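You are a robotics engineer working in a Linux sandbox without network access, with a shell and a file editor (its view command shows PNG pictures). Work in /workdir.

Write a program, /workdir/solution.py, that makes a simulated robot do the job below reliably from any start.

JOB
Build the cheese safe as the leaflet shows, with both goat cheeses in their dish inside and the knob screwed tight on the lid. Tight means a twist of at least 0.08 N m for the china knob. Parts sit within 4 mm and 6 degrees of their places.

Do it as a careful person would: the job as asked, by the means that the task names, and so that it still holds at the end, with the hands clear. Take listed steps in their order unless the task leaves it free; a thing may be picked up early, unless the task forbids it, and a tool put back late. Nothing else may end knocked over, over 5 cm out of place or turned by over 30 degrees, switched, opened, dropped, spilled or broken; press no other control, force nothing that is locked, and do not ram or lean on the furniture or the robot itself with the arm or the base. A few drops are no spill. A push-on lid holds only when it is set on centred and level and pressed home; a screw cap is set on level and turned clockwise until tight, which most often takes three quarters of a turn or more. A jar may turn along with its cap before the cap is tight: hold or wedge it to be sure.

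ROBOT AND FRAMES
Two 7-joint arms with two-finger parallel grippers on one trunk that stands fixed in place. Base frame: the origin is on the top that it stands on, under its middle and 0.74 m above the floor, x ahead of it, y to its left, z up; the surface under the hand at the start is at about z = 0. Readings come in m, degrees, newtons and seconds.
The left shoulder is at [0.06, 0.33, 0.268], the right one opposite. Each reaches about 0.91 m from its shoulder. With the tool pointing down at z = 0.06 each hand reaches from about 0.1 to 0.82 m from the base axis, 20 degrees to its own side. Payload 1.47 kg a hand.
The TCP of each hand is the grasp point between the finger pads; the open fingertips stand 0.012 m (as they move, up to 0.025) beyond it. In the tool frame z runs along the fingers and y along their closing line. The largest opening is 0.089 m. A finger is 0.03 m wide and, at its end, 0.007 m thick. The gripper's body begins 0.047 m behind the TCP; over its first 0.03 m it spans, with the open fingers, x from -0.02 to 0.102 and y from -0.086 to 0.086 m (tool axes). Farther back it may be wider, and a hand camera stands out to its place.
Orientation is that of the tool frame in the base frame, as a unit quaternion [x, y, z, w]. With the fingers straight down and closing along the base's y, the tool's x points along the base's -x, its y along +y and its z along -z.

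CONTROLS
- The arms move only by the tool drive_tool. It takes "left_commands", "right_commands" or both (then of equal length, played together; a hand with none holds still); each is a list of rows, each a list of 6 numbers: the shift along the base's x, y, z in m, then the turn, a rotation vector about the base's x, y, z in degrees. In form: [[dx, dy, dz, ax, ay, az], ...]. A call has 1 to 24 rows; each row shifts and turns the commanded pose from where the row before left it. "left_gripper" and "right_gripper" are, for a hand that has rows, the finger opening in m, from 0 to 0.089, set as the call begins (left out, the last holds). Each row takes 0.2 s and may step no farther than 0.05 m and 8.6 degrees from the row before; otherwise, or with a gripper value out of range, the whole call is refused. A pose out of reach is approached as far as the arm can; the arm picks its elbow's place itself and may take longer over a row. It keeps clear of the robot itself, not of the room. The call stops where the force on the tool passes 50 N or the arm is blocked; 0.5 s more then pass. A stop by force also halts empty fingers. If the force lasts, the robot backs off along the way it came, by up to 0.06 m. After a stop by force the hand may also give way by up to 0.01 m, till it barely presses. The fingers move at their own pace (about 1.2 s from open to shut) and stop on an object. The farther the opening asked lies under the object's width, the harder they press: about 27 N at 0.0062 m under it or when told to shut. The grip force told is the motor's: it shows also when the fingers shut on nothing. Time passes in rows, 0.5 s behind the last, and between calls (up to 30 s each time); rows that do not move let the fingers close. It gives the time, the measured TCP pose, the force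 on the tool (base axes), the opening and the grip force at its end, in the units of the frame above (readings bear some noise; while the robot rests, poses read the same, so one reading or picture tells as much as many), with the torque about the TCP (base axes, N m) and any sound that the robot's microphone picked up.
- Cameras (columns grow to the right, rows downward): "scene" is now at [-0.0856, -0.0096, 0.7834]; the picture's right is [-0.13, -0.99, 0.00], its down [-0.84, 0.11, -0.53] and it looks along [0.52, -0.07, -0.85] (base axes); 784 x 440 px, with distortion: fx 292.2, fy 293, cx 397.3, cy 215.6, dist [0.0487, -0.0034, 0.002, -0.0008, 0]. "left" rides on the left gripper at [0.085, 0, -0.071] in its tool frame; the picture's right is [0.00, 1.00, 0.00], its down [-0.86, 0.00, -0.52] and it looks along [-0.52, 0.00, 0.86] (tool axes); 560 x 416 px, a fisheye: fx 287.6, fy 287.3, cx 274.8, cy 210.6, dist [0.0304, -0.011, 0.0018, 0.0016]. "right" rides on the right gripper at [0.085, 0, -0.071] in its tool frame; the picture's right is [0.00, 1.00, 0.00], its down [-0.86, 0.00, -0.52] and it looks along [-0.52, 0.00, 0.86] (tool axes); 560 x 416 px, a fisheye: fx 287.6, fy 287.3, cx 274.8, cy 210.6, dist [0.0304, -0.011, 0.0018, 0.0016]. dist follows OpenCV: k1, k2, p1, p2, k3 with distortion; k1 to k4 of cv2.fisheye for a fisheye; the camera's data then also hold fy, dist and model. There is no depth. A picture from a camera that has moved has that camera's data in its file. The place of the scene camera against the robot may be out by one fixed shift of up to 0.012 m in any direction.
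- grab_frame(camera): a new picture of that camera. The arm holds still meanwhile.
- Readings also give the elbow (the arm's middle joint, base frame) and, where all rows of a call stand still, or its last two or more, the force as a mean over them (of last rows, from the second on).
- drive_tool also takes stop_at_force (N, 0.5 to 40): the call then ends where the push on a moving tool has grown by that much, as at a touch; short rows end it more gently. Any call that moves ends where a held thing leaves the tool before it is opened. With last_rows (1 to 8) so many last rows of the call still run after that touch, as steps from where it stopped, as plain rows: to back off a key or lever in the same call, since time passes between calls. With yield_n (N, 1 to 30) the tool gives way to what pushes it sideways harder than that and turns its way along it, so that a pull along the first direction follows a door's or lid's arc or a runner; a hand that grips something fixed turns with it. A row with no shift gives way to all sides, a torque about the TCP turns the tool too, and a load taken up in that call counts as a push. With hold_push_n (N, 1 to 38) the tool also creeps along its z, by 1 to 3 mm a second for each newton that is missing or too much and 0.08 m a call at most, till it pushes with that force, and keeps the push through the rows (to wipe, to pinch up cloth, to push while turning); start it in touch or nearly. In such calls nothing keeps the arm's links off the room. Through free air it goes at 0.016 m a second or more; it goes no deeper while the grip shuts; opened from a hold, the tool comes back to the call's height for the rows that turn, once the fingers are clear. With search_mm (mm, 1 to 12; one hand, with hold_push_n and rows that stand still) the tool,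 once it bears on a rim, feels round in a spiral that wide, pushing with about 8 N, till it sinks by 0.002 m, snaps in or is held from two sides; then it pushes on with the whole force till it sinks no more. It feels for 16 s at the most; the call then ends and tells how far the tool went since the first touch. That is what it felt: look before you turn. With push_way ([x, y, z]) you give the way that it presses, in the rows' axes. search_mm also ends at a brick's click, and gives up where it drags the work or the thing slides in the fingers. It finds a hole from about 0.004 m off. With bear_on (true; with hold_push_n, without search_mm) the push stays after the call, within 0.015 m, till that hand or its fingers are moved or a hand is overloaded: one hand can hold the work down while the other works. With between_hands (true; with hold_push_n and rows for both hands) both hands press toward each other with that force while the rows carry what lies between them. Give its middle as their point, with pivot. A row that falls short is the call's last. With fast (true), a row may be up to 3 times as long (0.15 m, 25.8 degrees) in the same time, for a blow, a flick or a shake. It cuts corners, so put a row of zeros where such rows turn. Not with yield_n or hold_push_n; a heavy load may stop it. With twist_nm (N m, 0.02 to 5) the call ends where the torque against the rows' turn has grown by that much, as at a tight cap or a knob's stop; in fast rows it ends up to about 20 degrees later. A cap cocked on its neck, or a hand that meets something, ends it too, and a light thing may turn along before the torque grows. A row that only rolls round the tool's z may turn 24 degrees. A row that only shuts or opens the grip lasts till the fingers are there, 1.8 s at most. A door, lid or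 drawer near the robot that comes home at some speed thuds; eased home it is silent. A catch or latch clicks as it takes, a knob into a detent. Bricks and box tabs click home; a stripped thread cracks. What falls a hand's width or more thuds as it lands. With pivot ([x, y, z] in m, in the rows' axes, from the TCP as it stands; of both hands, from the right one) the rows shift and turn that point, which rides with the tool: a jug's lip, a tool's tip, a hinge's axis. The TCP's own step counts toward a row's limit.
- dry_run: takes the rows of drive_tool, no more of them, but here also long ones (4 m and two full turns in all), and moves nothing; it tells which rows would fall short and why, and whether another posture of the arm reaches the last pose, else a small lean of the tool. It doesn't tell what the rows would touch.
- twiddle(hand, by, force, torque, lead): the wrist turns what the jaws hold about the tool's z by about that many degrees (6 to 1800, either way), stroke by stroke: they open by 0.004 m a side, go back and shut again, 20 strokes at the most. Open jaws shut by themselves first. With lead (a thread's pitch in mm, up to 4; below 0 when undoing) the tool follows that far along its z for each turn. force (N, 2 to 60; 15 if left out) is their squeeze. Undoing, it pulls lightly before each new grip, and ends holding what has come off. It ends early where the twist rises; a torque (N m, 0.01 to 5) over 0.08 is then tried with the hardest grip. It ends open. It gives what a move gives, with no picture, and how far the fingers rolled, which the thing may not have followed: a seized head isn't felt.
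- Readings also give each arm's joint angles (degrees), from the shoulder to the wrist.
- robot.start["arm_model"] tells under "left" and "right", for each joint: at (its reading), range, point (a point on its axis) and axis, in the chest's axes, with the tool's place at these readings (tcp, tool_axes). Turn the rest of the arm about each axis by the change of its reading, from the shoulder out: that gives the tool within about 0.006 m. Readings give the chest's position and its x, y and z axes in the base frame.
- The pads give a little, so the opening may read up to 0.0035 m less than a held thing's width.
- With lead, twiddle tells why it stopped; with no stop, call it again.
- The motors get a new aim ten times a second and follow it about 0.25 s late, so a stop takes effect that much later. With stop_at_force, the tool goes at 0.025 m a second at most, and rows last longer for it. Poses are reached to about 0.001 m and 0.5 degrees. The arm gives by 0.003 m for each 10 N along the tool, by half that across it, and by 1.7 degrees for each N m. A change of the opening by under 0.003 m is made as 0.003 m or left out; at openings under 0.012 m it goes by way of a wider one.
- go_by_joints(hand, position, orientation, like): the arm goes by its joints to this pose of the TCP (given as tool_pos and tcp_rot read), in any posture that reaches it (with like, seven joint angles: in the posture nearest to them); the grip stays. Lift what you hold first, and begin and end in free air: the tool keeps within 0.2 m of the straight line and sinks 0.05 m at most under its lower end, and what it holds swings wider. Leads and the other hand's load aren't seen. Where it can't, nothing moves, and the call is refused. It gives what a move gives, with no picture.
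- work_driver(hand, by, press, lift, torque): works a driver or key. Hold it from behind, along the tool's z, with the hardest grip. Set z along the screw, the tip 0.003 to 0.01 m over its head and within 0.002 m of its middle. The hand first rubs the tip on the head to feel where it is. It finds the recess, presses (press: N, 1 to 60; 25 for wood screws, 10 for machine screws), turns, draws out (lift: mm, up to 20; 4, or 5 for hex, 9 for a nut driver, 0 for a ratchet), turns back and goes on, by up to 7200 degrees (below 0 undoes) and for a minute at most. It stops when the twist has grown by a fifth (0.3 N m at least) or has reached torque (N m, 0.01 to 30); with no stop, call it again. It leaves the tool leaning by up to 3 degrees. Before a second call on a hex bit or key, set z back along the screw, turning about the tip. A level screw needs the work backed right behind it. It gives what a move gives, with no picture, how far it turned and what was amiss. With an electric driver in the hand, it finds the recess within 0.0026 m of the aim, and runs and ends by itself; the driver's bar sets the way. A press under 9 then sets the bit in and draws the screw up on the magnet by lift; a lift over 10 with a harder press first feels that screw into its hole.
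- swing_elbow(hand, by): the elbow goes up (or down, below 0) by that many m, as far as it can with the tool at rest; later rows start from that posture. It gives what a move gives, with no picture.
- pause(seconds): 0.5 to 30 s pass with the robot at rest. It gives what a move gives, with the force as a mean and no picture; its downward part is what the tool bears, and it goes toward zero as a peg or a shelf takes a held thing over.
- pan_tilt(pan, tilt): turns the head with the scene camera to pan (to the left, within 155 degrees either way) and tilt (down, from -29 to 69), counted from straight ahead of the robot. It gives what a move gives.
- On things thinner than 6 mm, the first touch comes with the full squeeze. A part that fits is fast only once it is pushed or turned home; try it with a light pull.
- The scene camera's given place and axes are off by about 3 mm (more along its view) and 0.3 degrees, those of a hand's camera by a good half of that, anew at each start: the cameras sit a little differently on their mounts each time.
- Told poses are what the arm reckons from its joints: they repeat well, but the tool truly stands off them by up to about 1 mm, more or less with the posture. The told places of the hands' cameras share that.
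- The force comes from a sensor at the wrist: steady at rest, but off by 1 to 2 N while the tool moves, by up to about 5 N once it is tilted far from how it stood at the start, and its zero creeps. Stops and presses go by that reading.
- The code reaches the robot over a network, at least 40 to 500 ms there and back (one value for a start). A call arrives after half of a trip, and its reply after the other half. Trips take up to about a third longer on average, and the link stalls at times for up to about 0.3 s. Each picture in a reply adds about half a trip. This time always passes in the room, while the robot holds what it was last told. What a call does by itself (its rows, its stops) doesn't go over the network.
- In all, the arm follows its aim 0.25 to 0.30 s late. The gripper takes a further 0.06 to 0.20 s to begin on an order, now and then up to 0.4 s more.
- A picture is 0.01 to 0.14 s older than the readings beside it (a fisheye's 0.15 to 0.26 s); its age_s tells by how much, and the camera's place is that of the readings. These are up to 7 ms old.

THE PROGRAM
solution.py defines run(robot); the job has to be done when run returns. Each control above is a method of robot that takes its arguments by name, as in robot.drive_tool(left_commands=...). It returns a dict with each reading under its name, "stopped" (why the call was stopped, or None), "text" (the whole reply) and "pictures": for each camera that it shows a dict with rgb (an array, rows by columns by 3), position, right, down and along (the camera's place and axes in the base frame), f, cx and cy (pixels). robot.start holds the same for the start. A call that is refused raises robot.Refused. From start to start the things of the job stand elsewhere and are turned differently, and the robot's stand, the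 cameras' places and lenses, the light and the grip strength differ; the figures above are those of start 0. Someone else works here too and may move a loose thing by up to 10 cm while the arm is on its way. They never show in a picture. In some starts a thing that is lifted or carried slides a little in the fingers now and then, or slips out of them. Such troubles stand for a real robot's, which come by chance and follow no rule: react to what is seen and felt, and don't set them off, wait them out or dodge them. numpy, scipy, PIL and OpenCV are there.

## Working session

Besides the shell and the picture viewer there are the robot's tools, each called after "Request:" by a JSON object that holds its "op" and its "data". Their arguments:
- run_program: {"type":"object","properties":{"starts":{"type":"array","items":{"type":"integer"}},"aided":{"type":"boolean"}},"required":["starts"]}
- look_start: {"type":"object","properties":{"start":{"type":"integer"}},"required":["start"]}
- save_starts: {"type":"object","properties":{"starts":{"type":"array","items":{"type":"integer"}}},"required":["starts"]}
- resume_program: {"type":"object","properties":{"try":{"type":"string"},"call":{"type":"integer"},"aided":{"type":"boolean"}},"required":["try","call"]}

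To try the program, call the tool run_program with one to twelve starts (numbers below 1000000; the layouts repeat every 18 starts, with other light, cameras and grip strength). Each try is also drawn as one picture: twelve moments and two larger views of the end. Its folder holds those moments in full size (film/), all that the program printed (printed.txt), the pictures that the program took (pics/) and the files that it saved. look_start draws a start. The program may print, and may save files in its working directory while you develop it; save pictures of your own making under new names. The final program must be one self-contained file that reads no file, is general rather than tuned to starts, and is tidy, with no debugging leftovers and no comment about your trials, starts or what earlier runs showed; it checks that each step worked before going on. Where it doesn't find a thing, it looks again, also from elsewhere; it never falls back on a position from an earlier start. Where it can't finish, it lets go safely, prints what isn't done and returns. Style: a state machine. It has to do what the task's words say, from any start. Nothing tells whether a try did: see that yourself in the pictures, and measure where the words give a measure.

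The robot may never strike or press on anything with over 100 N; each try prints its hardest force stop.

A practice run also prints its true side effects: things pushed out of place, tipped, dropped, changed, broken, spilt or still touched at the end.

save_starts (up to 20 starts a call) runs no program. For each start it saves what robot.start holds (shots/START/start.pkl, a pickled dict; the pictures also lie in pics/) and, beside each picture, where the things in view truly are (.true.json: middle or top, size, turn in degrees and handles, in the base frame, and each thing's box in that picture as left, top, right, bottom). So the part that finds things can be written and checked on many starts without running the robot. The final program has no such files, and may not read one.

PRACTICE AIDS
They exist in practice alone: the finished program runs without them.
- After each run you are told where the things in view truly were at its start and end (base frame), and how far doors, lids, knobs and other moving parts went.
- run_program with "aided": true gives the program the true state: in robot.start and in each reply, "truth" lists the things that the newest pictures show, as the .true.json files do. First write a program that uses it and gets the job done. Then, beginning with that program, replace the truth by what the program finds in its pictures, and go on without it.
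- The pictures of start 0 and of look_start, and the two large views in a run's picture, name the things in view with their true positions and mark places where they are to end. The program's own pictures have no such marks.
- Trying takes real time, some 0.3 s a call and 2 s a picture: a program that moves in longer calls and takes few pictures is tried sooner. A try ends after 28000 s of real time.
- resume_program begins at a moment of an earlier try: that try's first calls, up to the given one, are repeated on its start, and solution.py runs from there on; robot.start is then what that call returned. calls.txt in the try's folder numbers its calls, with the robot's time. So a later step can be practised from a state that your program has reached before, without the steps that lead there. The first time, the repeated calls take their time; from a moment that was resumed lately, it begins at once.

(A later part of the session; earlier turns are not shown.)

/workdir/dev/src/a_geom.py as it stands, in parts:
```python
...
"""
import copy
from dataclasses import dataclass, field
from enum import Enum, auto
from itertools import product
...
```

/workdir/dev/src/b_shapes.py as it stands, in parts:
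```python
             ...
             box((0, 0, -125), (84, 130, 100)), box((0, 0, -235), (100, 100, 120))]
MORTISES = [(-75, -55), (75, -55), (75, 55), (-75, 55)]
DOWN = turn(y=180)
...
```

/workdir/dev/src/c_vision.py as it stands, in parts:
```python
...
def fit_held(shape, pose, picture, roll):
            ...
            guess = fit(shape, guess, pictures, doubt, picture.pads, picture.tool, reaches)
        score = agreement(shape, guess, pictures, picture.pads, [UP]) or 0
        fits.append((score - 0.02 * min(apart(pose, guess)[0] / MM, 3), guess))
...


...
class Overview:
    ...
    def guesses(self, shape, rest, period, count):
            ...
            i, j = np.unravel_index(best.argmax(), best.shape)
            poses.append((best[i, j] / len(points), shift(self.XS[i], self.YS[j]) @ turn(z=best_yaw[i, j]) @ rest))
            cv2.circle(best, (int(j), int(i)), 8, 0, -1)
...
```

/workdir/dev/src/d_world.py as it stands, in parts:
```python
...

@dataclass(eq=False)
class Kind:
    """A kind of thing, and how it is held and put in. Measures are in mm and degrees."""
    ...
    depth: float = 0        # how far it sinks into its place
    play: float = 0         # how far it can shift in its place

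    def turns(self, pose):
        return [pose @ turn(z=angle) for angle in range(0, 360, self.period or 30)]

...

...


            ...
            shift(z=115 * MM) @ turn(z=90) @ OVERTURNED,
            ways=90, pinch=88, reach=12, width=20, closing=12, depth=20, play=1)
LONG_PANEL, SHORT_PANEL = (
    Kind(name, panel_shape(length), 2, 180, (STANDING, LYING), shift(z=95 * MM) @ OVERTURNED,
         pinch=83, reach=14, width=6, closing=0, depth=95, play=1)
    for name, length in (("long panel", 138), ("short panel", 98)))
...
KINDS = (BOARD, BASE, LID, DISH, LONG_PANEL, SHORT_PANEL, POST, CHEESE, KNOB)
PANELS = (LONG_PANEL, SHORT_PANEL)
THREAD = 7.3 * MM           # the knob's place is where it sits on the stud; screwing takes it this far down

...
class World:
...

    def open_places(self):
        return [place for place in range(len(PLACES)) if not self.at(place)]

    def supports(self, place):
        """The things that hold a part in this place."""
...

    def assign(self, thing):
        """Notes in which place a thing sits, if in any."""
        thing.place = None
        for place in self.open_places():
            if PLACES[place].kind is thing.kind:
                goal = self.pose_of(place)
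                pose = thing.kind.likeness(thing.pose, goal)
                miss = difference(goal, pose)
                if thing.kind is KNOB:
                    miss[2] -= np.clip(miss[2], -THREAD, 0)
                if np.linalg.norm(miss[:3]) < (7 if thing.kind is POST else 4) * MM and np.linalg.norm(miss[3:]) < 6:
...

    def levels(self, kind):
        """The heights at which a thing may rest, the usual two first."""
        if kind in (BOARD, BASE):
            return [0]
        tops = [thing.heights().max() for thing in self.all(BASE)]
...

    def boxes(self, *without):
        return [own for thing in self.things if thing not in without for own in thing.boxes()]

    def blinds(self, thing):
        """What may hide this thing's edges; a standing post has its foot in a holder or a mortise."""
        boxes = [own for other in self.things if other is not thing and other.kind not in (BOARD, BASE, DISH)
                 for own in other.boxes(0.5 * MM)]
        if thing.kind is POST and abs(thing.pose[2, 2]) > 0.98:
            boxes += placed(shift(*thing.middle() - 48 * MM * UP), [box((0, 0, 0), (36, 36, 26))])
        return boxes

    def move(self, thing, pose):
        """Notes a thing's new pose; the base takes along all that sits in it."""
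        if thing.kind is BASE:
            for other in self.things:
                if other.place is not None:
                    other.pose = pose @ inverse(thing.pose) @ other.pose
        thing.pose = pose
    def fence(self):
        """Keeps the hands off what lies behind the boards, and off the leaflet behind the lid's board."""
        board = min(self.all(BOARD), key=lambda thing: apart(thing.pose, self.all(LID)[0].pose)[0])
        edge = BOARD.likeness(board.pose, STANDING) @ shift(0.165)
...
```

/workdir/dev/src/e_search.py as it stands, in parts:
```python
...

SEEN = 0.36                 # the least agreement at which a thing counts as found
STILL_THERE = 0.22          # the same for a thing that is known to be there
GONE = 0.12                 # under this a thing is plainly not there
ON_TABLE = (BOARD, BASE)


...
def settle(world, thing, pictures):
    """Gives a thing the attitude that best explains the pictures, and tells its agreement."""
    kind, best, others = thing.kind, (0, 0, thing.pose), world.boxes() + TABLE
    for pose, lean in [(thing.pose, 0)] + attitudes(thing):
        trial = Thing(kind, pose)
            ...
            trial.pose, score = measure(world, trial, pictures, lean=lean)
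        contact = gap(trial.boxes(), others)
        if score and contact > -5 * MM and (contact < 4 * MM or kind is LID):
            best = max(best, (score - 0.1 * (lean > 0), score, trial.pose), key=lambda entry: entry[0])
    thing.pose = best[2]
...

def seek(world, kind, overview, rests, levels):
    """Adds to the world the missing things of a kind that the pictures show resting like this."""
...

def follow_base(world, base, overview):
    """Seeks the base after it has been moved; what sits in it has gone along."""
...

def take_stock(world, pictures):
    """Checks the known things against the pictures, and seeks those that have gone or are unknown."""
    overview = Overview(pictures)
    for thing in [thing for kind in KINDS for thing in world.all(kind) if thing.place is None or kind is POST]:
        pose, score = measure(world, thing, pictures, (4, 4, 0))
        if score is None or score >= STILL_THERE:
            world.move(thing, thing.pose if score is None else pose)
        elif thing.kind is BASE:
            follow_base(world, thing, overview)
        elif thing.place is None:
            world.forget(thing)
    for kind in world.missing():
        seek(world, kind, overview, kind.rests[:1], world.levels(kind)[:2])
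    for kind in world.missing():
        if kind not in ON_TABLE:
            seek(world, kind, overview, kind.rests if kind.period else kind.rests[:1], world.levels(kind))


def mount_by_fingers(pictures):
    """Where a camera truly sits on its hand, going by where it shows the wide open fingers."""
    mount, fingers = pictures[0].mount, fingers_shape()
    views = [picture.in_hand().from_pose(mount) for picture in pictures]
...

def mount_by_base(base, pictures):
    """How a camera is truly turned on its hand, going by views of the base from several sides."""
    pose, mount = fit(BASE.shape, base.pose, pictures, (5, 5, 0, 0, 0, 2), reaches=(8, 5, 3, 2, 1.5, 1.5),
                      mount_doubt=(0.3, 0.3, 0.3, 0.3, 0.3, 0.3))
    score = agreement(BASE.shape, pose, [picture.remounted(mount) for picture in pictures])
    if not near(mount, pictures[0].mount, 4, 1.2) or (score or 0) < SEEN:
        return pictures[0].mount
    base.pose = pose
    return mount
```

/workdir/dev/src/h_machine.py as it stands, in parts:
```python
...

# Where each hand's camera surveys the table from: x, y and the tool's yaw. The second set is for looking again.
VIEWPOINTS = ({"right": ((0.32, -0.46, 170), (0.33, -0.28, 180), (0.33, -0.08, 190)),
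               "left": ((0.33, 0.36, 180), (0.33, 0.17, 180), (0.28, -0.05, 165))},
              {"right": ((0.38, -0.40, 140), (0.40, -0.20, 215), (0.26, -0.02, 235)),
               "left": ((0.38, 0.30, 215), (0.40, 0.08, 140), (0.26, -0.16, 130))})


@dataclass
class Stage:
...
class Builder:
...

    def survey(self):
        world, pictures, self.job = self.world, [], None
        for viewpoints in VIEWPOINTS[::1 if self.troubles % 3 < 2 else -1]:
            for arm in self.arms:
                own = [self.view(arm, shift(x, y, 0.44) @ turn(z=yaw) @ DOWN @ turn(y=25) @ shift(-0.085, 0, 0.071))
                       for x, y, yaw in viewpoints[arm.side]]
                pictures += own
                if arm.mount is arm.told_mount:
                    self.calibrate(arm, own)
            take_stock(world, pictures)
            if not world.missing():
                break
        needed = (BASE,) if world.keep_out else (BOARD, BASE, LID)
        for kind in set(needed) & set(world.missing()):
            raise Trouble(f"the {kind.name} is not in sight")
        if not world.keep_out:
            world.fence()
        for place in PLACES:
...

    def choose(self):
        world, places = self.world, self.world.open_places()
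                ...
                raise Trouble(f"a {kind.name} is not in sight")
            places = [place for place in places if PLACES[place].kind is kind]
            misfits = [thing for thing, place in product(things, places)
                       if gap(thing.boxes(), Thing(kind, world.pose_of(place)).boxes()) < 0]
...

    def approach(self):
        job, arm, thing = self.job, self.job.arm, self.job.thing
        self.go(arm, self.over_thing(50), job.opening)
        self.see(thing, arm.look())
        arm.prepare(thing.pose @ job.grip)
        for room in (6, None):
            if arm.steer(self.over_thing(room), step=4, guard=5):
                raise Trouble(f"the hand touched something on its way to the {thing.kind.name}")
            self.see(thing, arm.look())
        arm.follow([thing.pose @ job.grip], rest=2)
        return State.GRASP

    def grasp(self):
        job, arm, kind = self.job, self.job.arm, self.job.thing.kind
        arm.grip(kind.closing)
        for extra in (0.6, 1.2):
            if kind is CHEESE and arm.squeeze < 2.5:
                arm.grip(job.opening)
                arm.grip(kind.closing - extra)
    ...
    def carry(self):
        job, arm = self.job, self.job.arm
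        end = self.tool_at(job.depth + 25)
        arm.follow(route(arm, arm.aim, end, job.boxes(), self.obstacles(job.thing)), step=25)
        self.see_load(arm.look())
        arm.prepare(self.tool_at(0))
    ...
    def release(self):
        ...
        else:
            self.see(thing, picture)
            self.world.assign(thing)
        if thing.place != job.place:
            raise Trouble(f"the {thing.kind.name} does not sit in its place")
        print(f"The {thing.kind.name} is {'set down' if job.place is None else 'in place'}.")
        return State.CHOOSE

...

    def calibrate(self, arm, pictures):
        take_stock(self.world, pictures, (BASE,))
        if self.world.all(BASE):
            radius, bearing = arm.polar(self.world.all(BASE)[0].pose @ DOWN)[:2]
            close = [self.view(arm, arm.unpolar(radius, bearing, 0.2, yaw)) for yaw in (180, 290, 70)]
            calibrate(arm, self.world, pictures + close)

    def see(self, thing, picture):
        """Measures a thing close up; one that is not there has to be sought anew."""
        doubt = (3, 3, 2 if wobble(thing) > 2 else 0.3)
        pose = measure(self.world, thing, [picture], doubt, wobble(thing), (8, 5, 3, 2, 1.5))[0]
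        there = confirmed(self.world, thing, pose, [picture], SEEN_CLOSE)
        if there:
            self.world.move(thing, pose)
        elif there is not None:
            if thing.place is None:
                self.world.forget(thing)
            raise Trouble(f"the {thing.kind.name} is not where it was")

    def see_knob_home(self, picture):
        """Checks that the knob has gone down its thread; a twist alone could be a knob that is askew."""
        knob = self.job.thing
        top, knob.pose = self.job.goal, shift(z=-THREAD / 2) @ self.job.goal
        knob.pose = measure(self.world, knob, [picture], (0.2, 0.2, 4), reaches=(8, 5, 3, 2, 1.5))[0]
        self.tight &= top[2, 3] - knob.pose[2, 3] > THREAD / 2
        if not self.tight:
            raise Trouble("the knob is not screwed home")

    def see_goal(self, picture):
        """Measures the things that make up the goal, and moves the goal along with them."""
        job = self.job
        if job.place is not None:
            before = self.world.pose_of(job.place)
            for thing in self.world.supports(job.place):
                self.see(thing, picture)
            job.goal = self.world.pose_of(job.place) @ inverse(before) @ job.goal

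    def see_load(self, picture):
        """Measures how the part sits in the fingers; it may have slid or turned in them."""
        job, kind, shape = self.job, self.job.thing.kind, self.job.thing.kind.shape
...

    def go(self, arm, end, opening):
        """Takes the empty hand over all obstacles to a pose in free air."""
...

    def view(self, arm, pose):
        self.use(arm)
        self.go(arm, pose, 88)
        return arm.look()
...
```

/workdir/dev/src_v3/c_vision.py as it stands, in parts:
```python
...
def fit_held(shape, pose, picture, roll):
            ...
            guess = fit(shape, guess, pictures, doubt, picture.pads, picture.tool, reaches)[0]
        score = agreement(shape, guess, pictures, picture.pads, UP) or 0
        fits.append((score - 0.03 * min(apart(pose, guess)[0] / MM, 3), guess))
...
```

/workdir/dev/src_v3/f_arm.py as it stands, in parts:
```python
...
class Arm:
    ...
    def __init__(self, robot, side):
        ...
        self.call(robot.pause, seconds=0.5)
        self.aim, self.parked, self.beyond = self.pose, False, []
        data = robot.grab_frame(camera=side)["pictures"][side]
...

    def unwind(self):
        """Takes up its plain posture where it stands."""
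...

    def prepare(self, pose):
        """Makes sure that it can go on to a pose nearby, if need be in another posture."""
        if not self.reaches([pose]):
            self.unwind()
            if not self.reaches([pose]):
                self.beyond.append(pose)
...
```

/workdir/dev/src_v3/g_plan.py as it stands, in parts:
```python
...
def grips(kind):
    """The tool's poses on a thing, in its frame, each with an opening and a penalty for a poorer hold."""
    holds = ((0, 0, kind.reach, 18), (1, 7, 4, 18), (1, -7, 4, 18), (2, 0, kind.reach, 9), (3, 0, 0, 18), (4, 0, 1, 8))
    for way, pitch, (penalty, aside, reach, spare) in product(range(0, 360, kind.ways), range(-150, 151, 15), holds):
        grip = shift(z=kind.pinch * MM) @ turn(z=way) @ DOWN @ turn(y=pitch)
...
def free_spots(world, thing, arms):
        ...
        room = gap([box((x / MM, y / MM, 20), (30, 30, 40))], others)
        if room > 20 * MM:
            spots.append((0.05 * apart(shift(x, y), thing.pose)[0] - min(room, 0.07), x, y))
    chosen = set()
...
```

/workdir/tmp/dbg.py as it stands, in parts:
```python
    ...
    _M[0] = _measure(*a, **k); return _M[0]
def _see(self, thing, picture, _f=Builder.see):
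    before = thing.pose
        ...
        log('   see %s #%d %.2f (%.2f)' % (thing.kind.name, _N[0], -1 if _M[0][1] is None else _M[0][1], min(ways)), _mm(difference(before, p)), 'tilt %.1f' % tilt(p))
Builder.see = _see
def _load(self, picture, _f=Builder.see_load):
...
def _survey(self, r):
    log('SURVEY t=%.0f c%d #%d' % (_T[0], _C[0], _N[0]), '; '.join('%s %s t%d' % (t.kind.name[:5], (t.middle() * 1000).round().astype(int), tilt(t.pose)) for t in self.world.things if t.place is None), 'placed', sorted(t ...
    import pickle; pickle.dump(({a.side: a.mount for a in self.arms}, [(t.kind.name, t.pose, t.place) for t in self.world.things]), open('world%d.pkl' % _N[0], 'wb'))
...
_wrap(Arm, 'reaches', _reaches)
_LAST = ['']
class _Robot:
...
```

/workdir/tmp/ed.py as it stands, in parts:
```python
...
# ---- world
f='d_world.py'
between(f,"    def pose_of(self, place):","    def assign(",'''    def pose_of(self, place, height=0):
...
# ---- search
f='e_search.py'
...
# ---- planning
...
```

View /workdir/tmp/m.png

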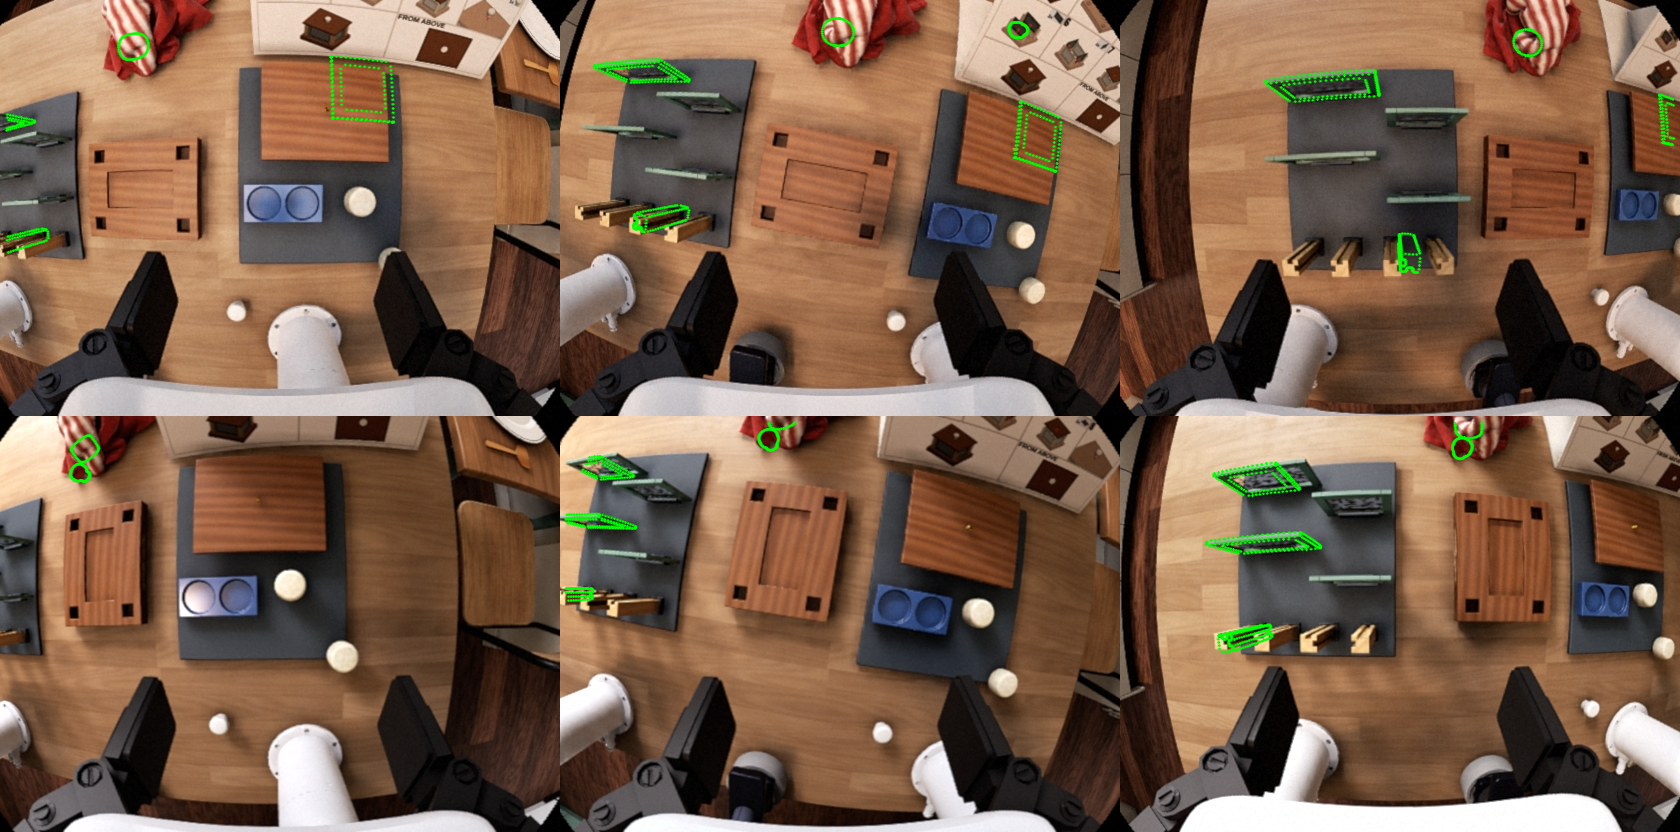

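```bash
cd /workdir && python - <<'E'
import sys; sys.path.insert(0,'tmp')
from sub import *
# world
sub('d_world.py', "    play: float = 0         # how far it can shift in its place\n", "    play: float = 0         # how far it can shift in its place\n    slack: float = 4        # how far off its place it may look, sitting there\n")
sub('d_world.py', "depth=20, play=1)", "depth=20, play=1, slack=7)")
sub('d_world.py', "depth=95, play=1)", "depth=95, play=1, slack=5)")
between('d_world.py', '    def assign(self', '    def levels(self', '''    def assign(self, thing):
        """Notes in which place a thing sits, if in any."""
        kind, thing.place = thing.kind, None
        for place in self.open_places(kind):
            goal = self.pose_of(place, 0.7 * kind.depth)
            pose = kind.likeness(thing.pose, goal)
            if near(shift(z=np.clip(goal[2, 3] - pose[2, 3], 0, THREAD * (kind is KNOB))) @ pose, goal, kind.slack, 6):
                thing.pose, thing.place = pose, place

''')
between('d_world.py', '    def open_places(self', '    def supports(self', '''    def open_places(self, *kinds):
        return [k for k, place in enumerate(PLACES) if not self.at(k) and place.kind in (kinds or KINDS)]

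''')
between('d_world.py', '    def boxes(self, *without)', '    def blinds(self', '''    def boxes(self, *without):
        return [own for thing in self.things if thing not in without for own in thing.boxes()]

    def is_plausible(self, thing):
        """Whether a newly seen thing sits in a place, or rests on something and cuts into nothing."""
        if thing.kind in ON_TABLE:
            return gap(thing.boxes(), self.boxes()) > -4 * MM
        if gap(thing.boxes(-8 * MM), self.keep_out) < 0:
            return False
        trial = copy.copy(thing)
        if self.all(BASE):
            self.assign(trial)
        contact = gap(thing.boxes(), self.boxes() + TABLE)
        flush = [other for other in self.things if other.kind in PANELS and gap(thing.boxes(), other.boxes()) < -2 * MM]
        return trial.place is not None or (-5 * MM < contact < (15 if thing.kind is LID else 4) * MM and not flush)

''')
sub('d_world.py', "        if kind in (BOARD, BASE):\n", "        if kind in ON_TABLE:\n")
sub('d_world.py', "PANELS = (LONG_PANEL, SHORT_PANEL)\n", "ON_TABLE, PANELS = (BOARD, BASE), (LONG_PANEL, SHORT_PANEL)\n")
sub('d_world.py', '''        board = min(self.all(BOARD)''', '''        if self.keep_out or BOARD in self.missing() or LID in self.missing():
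            return
        board = min(self.all(BOARD)''')
# search
sub('e_search.py', "GONE = 0.12                 # under this a thing is plainly not there\nON_TABLE = (BOARD, BASE)\n", "GONE = 0.16                 # under this a thing is plainly not there\n")
sub('e_search.py', "    kind, best, others = thing.kind, (0, 0, thing.pose), world.boxes() + TABLE\n", "    kind, best = thing.kind, (0, 0, thing.pose)\n")
sub('e_search.py', '''        contact = gap(trial.boxes(), others)
        if score and contact > -5 * MM and (contact < 4 * MM or kind is LID):
''', '''        if score and world.is_plausible(trial):
''')
between('e_search.py', 'def seek(', 'def follow_base', '''def candidates(world, kind, overview, rests, levels):
    """Poses in which the pictures may show a thing of this kind that rests like this."""
    solid, poses = world.boxes() + TABLE + world.keep_out, []
    for rest, level in product(rests, levels):
        rest = shift(z=level - Thing(kind, rest).heights().min()) @ rest
        poses += overview.guesses(kind.shape, rest, kind.period, 3 * kind.count + 6)
    return [pose for pose in poses if -12 * MM < gap(Thing(kind, pose).boxes(), solid) < 15 * MM]


def seek(world, kind, pictures, poses, least=SEEN):
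    """Adds to the world the missing things of a kind that the pictures show near these poses."""
    fits, shortlist = [measure(world, Thing(kind, pose), pictures) for pose in poses], []
    for pose, _ in sorted(fits, key=lambda entry: -(entry[1] or 0)):
        if all(apart(pose, other.pose)[0] > 4 * MM for other in shortlist):
            shortlist.append(Thing(kind, pose))
    scores = [(settle(world, thing, pictures), thing) for thing in shortlist[:2 * kind.count + 3]]
    for score, thing in sorted(scores, key=lambda entry: -entry[0]):
        if score >= least and kind in world.missing() and world.is_plausible(thing):
            world.things.append(thing)


def find_base(pictures):
    """The base's pose, or None if the pictures do not show it."""
    bare = World()
    seek(bare, BASE, pictures, candidates(bare, BASE, Overview(pictures), BASE.rests, (0,)))
    return bare.things[0].pose if bare.things else None


''')
between('e_search.py', 'def follow_base', 'def mount_by_fingers', '''def take_stock(world, pictures):
    """Checks the known things against the pictures, and seeks those that have gone or are unknown."""
    for thing in [thing for kind in KINDS for thing in world.all(kind) if thing.place is None or kind is POST]:
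        pose, score = measure(world, thing, pictures, (4, 4, 0))
        if score is None or score >= STILL_THERE:
            world.move(thing, thing.pose if score is None else pose)
        elif thing.kind is BASE and (pose := find_base(pictures)) is not None:
            world.move(thing, BASE.likeness(pose, thing.pose))
        elif thing.place is None and thing.kind is not BASE:
            world.forget(thing)
    overview, usual = Overview(pictures), {}
    for kind in world.missing():
        usual[kind] = candidates(world, kind, overview, kind.rests[:1], world.levels(kind)[:2])
        seek(world, kind, pictures, usual[kind], SEEN if kind in ON_TABLE else PLAINLY_SEEN)
        world.fence()
    for kind in [kind for kind in world.missing() if kind not in ON_TABLE and world.all(BASE)]:
        poses = candidates(world, kind, overview, kind.rests if kind.period else kind.rests[:1], world.levels(kind))
        seek(world, kind, pictures, poses + [world.pose_of(place) for place in world.open_places(kind)])


''')
sub('e_search.py', '''    overview, usual = Overview(pictures), {}
    for kind in world.missing():
        usual[kind] = candidates(world, kind, overview, kind.rests[:1], world.levels(kind)[:2])
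        seek(world, kind, pictures, usual[kind], SEEN if kind in ON_TABLE else PLAINLY_SEEN)
''', '''    overview = Overview(pictures)
    for kind in world.missing():
        poses = candidates(world, kind, overview, kind.rests[:1], world.levels(kind)[:2])
        seek(world, kind, pictures, poses, SEEN if kind in ON_TABLE else PLAINLY_SEEN)
''')
sub('e_search.py', "SEEN = 0.36                 # the least agreement at which a thing counts as found\n", "PLAINLY_SEEN = 0.43         # the agreement at which a thing is found without a wider search\nSEEN = 0.33                 # the least at which it counts as found\n")
between('e_search.py', 'def mount_by_base', None, '''def mount_by_base(base, pictures):
    """How a camera is truly turned on its hand, going by views of the base from several sides."""
    pose, mount = fit(BASE.shape, base, pictures, (5, 5, 0, 0, 0, 2), reaches=(8, 5, 3, 2, 1.5, 1.5),
                      mount_doubt=(0.3,) * 6)
    score = agreement(BASE.shape, pose, [picture.remounted(mount) for picture in pictures]) or 0
    return mount if score >= SEEN and near(mount, pictures[0].mount, 4, 1.2) else pictures[0].mount


''')
sub('c_vision.py', "poses.append((best[i, j] / len(points), shift(self.XS[i], self.YS[j]) @ turn(z=best_yaw[i, j]) @ rest))", "poses.append(shift(self.XS[i], self.YS[j]) @ turn(z=best_yaw[i, j]) @ rest)")
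# arm
between('f_arm.py', '    def unwind(self', '    def prepare(self', '''    def unwind(self, pose):
        """Goes by its joints to a pose in free air, into its plain posture."""
        self.call(self.robot.go_by_joints, hand=self.side, position=pose[:3, 3].tolist(),
                  orientation=Rotation.from_matrix(pose[:3, :3]).as_quat().tolist(),
                  like=[float(-self.outward * self.polar(pose)[1]), 0, 0, 100, 0, 80, 0])
        self.aim = pose

''')
sub('f_arm.py', "            self.unwind()\n", "            self.unwind(self.aim)\n")
sub('f_arm.py', "self.aim, self.parked, self.beyond = self.pose, False, []", "self.aim, self.parked, self.calibrated, self.beyond = self.pose, False, False, []")
# plan
sub('g_plan.py', "holds = ((0, 0, kind.reach, 18), (1, 7, 4, 18), (1, -7, 4, 18), (2, 0, kind.reach, 9), (3, 0, 0, 18), (4, 0, 1, 8))",
 "holds = ((0, 0, kind.reach, 18), (1, 7, 4, 18), (1, -7, 4, 18), (2, 0, kind.reach, 9), (3, 0, 0, 18),\n             (3, 7, 0, 18), (3, -7, 0, 18), (4, 0, 1, 8))")
sub('g_plan.py', "        if room > 20 * MM:\n", "        if room > 20 * MM and np.linalg.norm(thing.middle()[:2] - (x, y)) > 0.01:\n")
# machine
between('h_machine.py', '# Where each hand', '@dataclass\nclass Stage', '''# Where each hand's camera surveys the table from: x, y and the tool's yaw.
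VIEWPOINTS = {"right": ((0.32, -0.46, 170), (0.38, -0.40, 140), (0.33, -0.28, 180), (0.40, -0.20, 215),
                        (0.33, -0.08, 190), (0.26, -0.02, 235)),
              "left": ((0.33, 0.36, 180), (0.33, 0.28, 235), (0.33, 0.17, 180), (0.40, 0.08, 140),
                       (0.28, -0.05, 165), (0.26, -0.16, 130))}


''')
between('h_machine.py', '    def survey(self', '    def choose(self', '''    def survey(self):
        world, pictures, self.job = self.world, [], None
        elsewhere = shift(0.015 * (self.troubles % 3), 0.02 * ((self.troubles + 1) % 3 - 1), 0.44)
        for arm in sorted(self.arms, key=lambda arm: arm.parked):
            own = [self.view(arm, elsewhere @ shift(x, y) @ turn(z=yaw) @ DOWN @ turn(y=25) @ shift(-0.085, 0, 0.071))
                   for x, y, yaw in VIEWPOINTS[arm.side]]
            pictures += own if arm.calibrated else self.calibrate(arm, own)
        take_stock(world, pictures)
        if not world.all(BASE) or not world.keep_out:
            raise Trouble(f"the {world.missing()[0].name} is not in sight")
        for place in PLACES:
            for thing in world.all(place.kind):
                if thing.place is None:
                    world.assign(thing)
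        return State.CHOOSE

''')
sub('h_machine.py', "            places = [place for place in places if PLACES[place].kind is kind]\n", "            places = world.open_places(kind)\n")
between('h_machine.py', '    def approach(self', '    def grasp(self', '''    def approach(self):
        job, arm, thing = self.job, self.job.arm, self.job.thing
        if thing.kind is LID:       # once it is in the hand it hides its place
            self.see_goal(self.view(arm, self.tool_at(110)))
        planned = thing.pose
        self.go(arm, self.over_thing(50), job.opening)
        self.see_part(arm.look(), STILL_THERE)
        if not near(thing.pose, planned, 15, 15):
            return State.CHOOSE
        arm.prepare(thing.pose @ job.grip)
        for room, least in ((6, STILL_THERE), (None, GONE)):
            if arm.steer(self.over_thing(room), step=4, guard=5):
                raise Trouble(f"the hand touched something on its way to the {thing.kind.name}")
            self.see_part(arm.look(), least)
        arm.follow([thing.pose @ job.grip], rest=2)
        return State.GRASP

''')
sub('h_machine.py', '''        end = self.tool_at(job.depth + 25)
        arm.follow(route(arm, arm.aim, end, job.boxes(), self.obstacles(job.thing)), step=25)
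''', '''        self.travel(arm, self.tool_at(job.depth + 25), job.boxes(), self.obstacles(job.thing), step=25)
''')
sub('h_machine.py', '''        else:
            self.see(thing, picture)
            self.world.assign(thing)
        if thing.place != job.place:
            raise Trouble(f"the {thing.kind.name} does not sit in its place")
''', '''        elif self.see(thing, picture, STILL_THERE):
            self.world.assign(thing)
        else:
            thing.place = None
            raise Trouble(f"the {thing.kind.name} is not seen where it was put")
        if thing.place != job.place:
            raise Trouble(f"the {thing.kind.name} does not sit in its place")
''')
between('h_machine.py', '    def calibrate(self', '    def see_knob_home', '''    def calibrate(self, arm, pictures):
        """Works out how the camera truly sits on the hand; gives the pictures anew, corrected for that."""
        arm.mount = mount_by_fingers(pictures)
        pictures = [picture.remounted(arm.mount) for picture in pictures]
        base = find_base(pictures)
        if base is not None:
            radius, bearing = arm.polar(base @ DOWN)[:2]
            close = [self.view(arm, arm.unpolar(radius, bearing, 0.2, yaw)) for yaw in (180, 290, 70)]
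            arm.mount, arm.calibrated = mount_by_base(base, pictures + close), True
        return [picture.remounted(arm.mount) for picture in pictures]

    def see(self, thing, picture, least):
        """Measures a thing close up; False if it is in view but agrees with the picture by less than least."""
        pose, score = measure(self.world, thing, [picture], (3, 3, 0.3), reaches=(8, 5, 3, 2, 1.5))
        if score is not None and score >= STILL_THERE:
            self.world.move(thing, pose)
        return score is None or score >= least

    def see_part(self, picture, least):
        """Measures the part that is to be taken; if it is not there, it has to be sought anew."""
        thing = self.job.thing
        if not self.see(thing, picture, least):
            self.world.forget(thing)
            raise Trouble(f"the {thing.kind.name} is not where it was")

''')
between('h_machine.py', '    def see_goal(self', '    def see_load', '''    def see_goal(self, picture):
        """Measures the things that make up the goal, and moves the goal along with them."""
        job, world = self.job, self.world
        if job.place is not None:
            before, supports = world.pose_of(job.place), world.supports(job.place)
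            for thing in world.all(BASE) * (job.thing.kind in PANELS) + supports:
                if not self.see(thing, picture, GONE) and supports == world.all(BASE):
                    raise Trouble("the base is not where it was")
            job.goal = world.pose_of(job.place) @ inverse(before) @ job.goal

''')
between('h_machine.py', '    def go(self', '    def view(self', '''    def travel(self, arm, end, boxes, obstacles, **options):
        """Goes over all obstacles to above a pose; an arm that is in its own way first unwinds, high up."""
        for _ in range(2):
            path = route(arm, arm.aim, end, boxes, obstacles)
            with suppress(OutOfReach):
                if arm.reaches(thinned(path)):
                    return arm.follow(path, **options)
            radius, bearing, height, *attitude = arm.polar(arm.aim)
            arm.unwind(arm.unpolar(np.clip(radius, 0.33, 0.45), bearing, max(height, 0.33), *attitude))
        return arm.follow(route(arm, arm.aim, end, boxes, obstacles), **options)

    def go(self, arm, end, opening):
        """Takes the empty hand over all obstacles to a pose in free air."""
        self.travel(arm, end, hand_boxes(max(arm.width, opening * MM)), self.obstacles(), opening=opening, rest=0)
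        arm.follow([end])

    def park(self, arm):
        if not arm.parked:
            if 0.25 < arm.aim[2, 3] < 0.34:
                arm.follow([shift(z=0.34 - arm.aim[2, 3]) @ arm.aim], rest=0)
            self.go(arm, arm.unpolar(0.42, 68 * arm.outward, 0.35), WIDE_OPEN)
            arm.unwind(arm.aim)
            arm.parked = True

''')
sub('h_machine.py', "self.go(arm, pose, 88)", "self.go(arm, pose, WIDE_OPEN)")
sub('b_shapes.py', "MORTISES = [", "WIDE_OPEN = 88.8\nMORTISES = [")
sub('a_geom.py', "import copy\n", "import copy\nfrom contextlib import suppress\n")
# dbg
s=open('tmp/dbg.py').read()
i=s.index('def _see(self'); j=s.index('Builder.see = _see')
s=s[:i]+'''def _see(self, thing, picture, least, _f=Builder.see):
    before = thing.pose; r = _f(self, thing, picture, least); p = _M[0][0]
    log('   see %s #%d %.2f' % (thing.kind.name, _N[0], -1 if _M[0][1] is None else _M[0][1]), _mm(difference(before, p)), 'tilt %.1f' % tilt(p))
    return r
'''+s[j:]
s=s.replace("picture.pads, UP)","picture.pads, [UP])")
s=s.replace("_LAST = ['']","""def _cal(self, r, arm, pictures): log('CAL', arm.side, arm.calibrated, _mm(difference(arm.told_mount, arm.mount)), difference(arm.told_mount, arm.mount)[3:].round(2).tolist())
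_wrap(Builder, 'calibrate', _cal)
def _unwind(self, r, pose):
    if pose[2, 3] < 0.349 or pose[2, 3] > 0.351: log('   unwind', self.side, self.polar(pose) * _S)
_wrap(Arm, 'unwind', _unwind)
_settle = settle
def settle(w, t, p): t.score = _settle(w, t, p); return t.score
_LAST = ['']""")
s=s.replace("'%s %s t%d' % (t.kind.name[:5], (t.middle() * 1000).round().astype(int), tilt(t.pose))","'%s %s t%d s%d' % (t.kind.name[:5], (t.middle() * 1000).round().astype(int), tilt(t.pose), 100 * getattr(t, 'score', 0))")
open('tmp/dbg.py','w').write(s)
E
sed -n '/def follow(self/,/def steer/p' dev/src/f_arm.py; dev/build.sh tmp/dbg.py; cat dev/offplan.py
```

```text
    def follow(self, poses, step=30, rest=3, **options):
        """Goes through the poses in steps of so many mm, and comes to rest."""
        rows = []
        for start, end in zip([self.aim, *poses], poses):
            distance, angle = apart(start, end)
            count = int(np.ceil(max(distance / (step * MM), angle / 8.4) - 1e-3))
            rows += [difference(start, end) / max(count, 1)] * count
        return self.drive(rows + [self.STILL] * rest, **options)

    def steer(self, pose, **options):
1682 solution.py
exec(open('dev/off.py').read())
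# offline planning over the true layouts
def world_of(n):
    w=World()
    for t in truth(n):
        k=NAMES.get(t['name']) or (BOARD if 'board' in t['name'] else None)
        if k is None: continue
        R=turn(z=t['yaw']+(90 if k is BOARD else 0))
        if t['tilt']: R=turn(z={1:176,5:-91,8:-88,13:179,10:0}.get(n%18, -90 if t['tilt']>90 else 177))@turn(y=t['tilt'])
        c=np.array(t['centre']); 
        if k is BOARD: c[2]=.005
        if any(np.linalg.norm(o.middle()-c)<.01 for o in w.all(k)): continue
        w.things.append(Thing(k,frame(c-Thing(k,R).middle())@R))
    if len(w.all(BOARD))<2:
        L=w.all(LID)[0].pose
        if not any(b.pose[1,3]<0 for b in w.all(BOARD)): w.things.append(Thing(BOARD,shift(L[0,3]-.078,L[1,3])))
    w.fence(); return w
class OffArm(Arm):
    def __init__(s,side): s.side=side; s.shoulder=SHOULDERS[side]; s.outward=np.sign(s.shoulder[1]); s.aim=s.unpolar(.42,68*s.outward,.35); s.parked=True; s.beyond=[]
    def reaches(s,p): return True
for n in list(range(18))[int(sys.argv[1])::2]:
    b=Builder.__new__(Builder); b.arms=[OffArm('right'),OffArm('left')]; b.world=world_of(n); b.tight=False; b.jobs_begun=0; out=[]; t0=time.time()
    while b.world.open_places():
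        try: b.choose()
        except Trouble as e: out.append('FAIL %s'%e); break
        j=b.job; a=j.arm.polar(j.thing.pose@j.grip); c=j.arm.polar(j.goal@j.grip)
        la,lc=np.hypot(*a[4:]),np.hypot(*c[4:])
        out.append(j.thing.kind.name[0].upper()+j.arm.side[0]+('(%d,%d,y%d)'%(la,lc,a[3]) if la+lc>1 else '')+('*' if j.place is None else ''))
        j.thing.pose=j.goal; b.world.assign(j.thing)
        if len(out)>18: break
    print(n,' '.join(out),'%.0fs'%(time.time()-t0),flush=True)
```

```bash
cd /workdir; ls; ls dev dev/src tmp; wc -l dev/src/*.py
```

```text
__pycache__
dev
log.txt
pics
runs
shots
solution.py
start0
tmp
dev:
build.sh
kin.py
lib0.py
mont.py
off.py
offplan.py
src
src_v1
src_v2
src_v3
vis.py

dev/src:
a_geom.py
b_shapes.py
c_vision.py
d_world.py
e_search.py
f_arm.py
g_plan.py
h_machine.py

tmp:
a.png
b.png
c.png
core1.py
d.png
dbg.py
dbg0.py
e1.py
e2.py
e3.py
e4.py
e5.py
e6.py
ed.py
ed2.py
exp.py
f1.py
f2.py
f3.py
f4.py
loads.py
m.png
m0.png
m1.png
m12.png
m2.png
m3.png
motion.py
mount18.pkl
nth.py
o0.txt
o1.txt
p1.py
p2.py
p3.py
p4.py
probe1.py
probe2.py
probe3.py
sub.py
t.py
t1.py
t2.py
t3.py
t4.py
t4_0.txt
t4_1.txt
t5.py
t6.py
  137 dev/src/a_geom.py
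  157 dev/src/b_shapes.py
  258 dev/src/c_vision.py
  205 dev/src/d_world.py
  137 dev/src/e_search.py
  126 dev/src/f_arm.py
  127 dev/src/g_plan.py
  439 dev/src/h_machine.py
 1586 total
```

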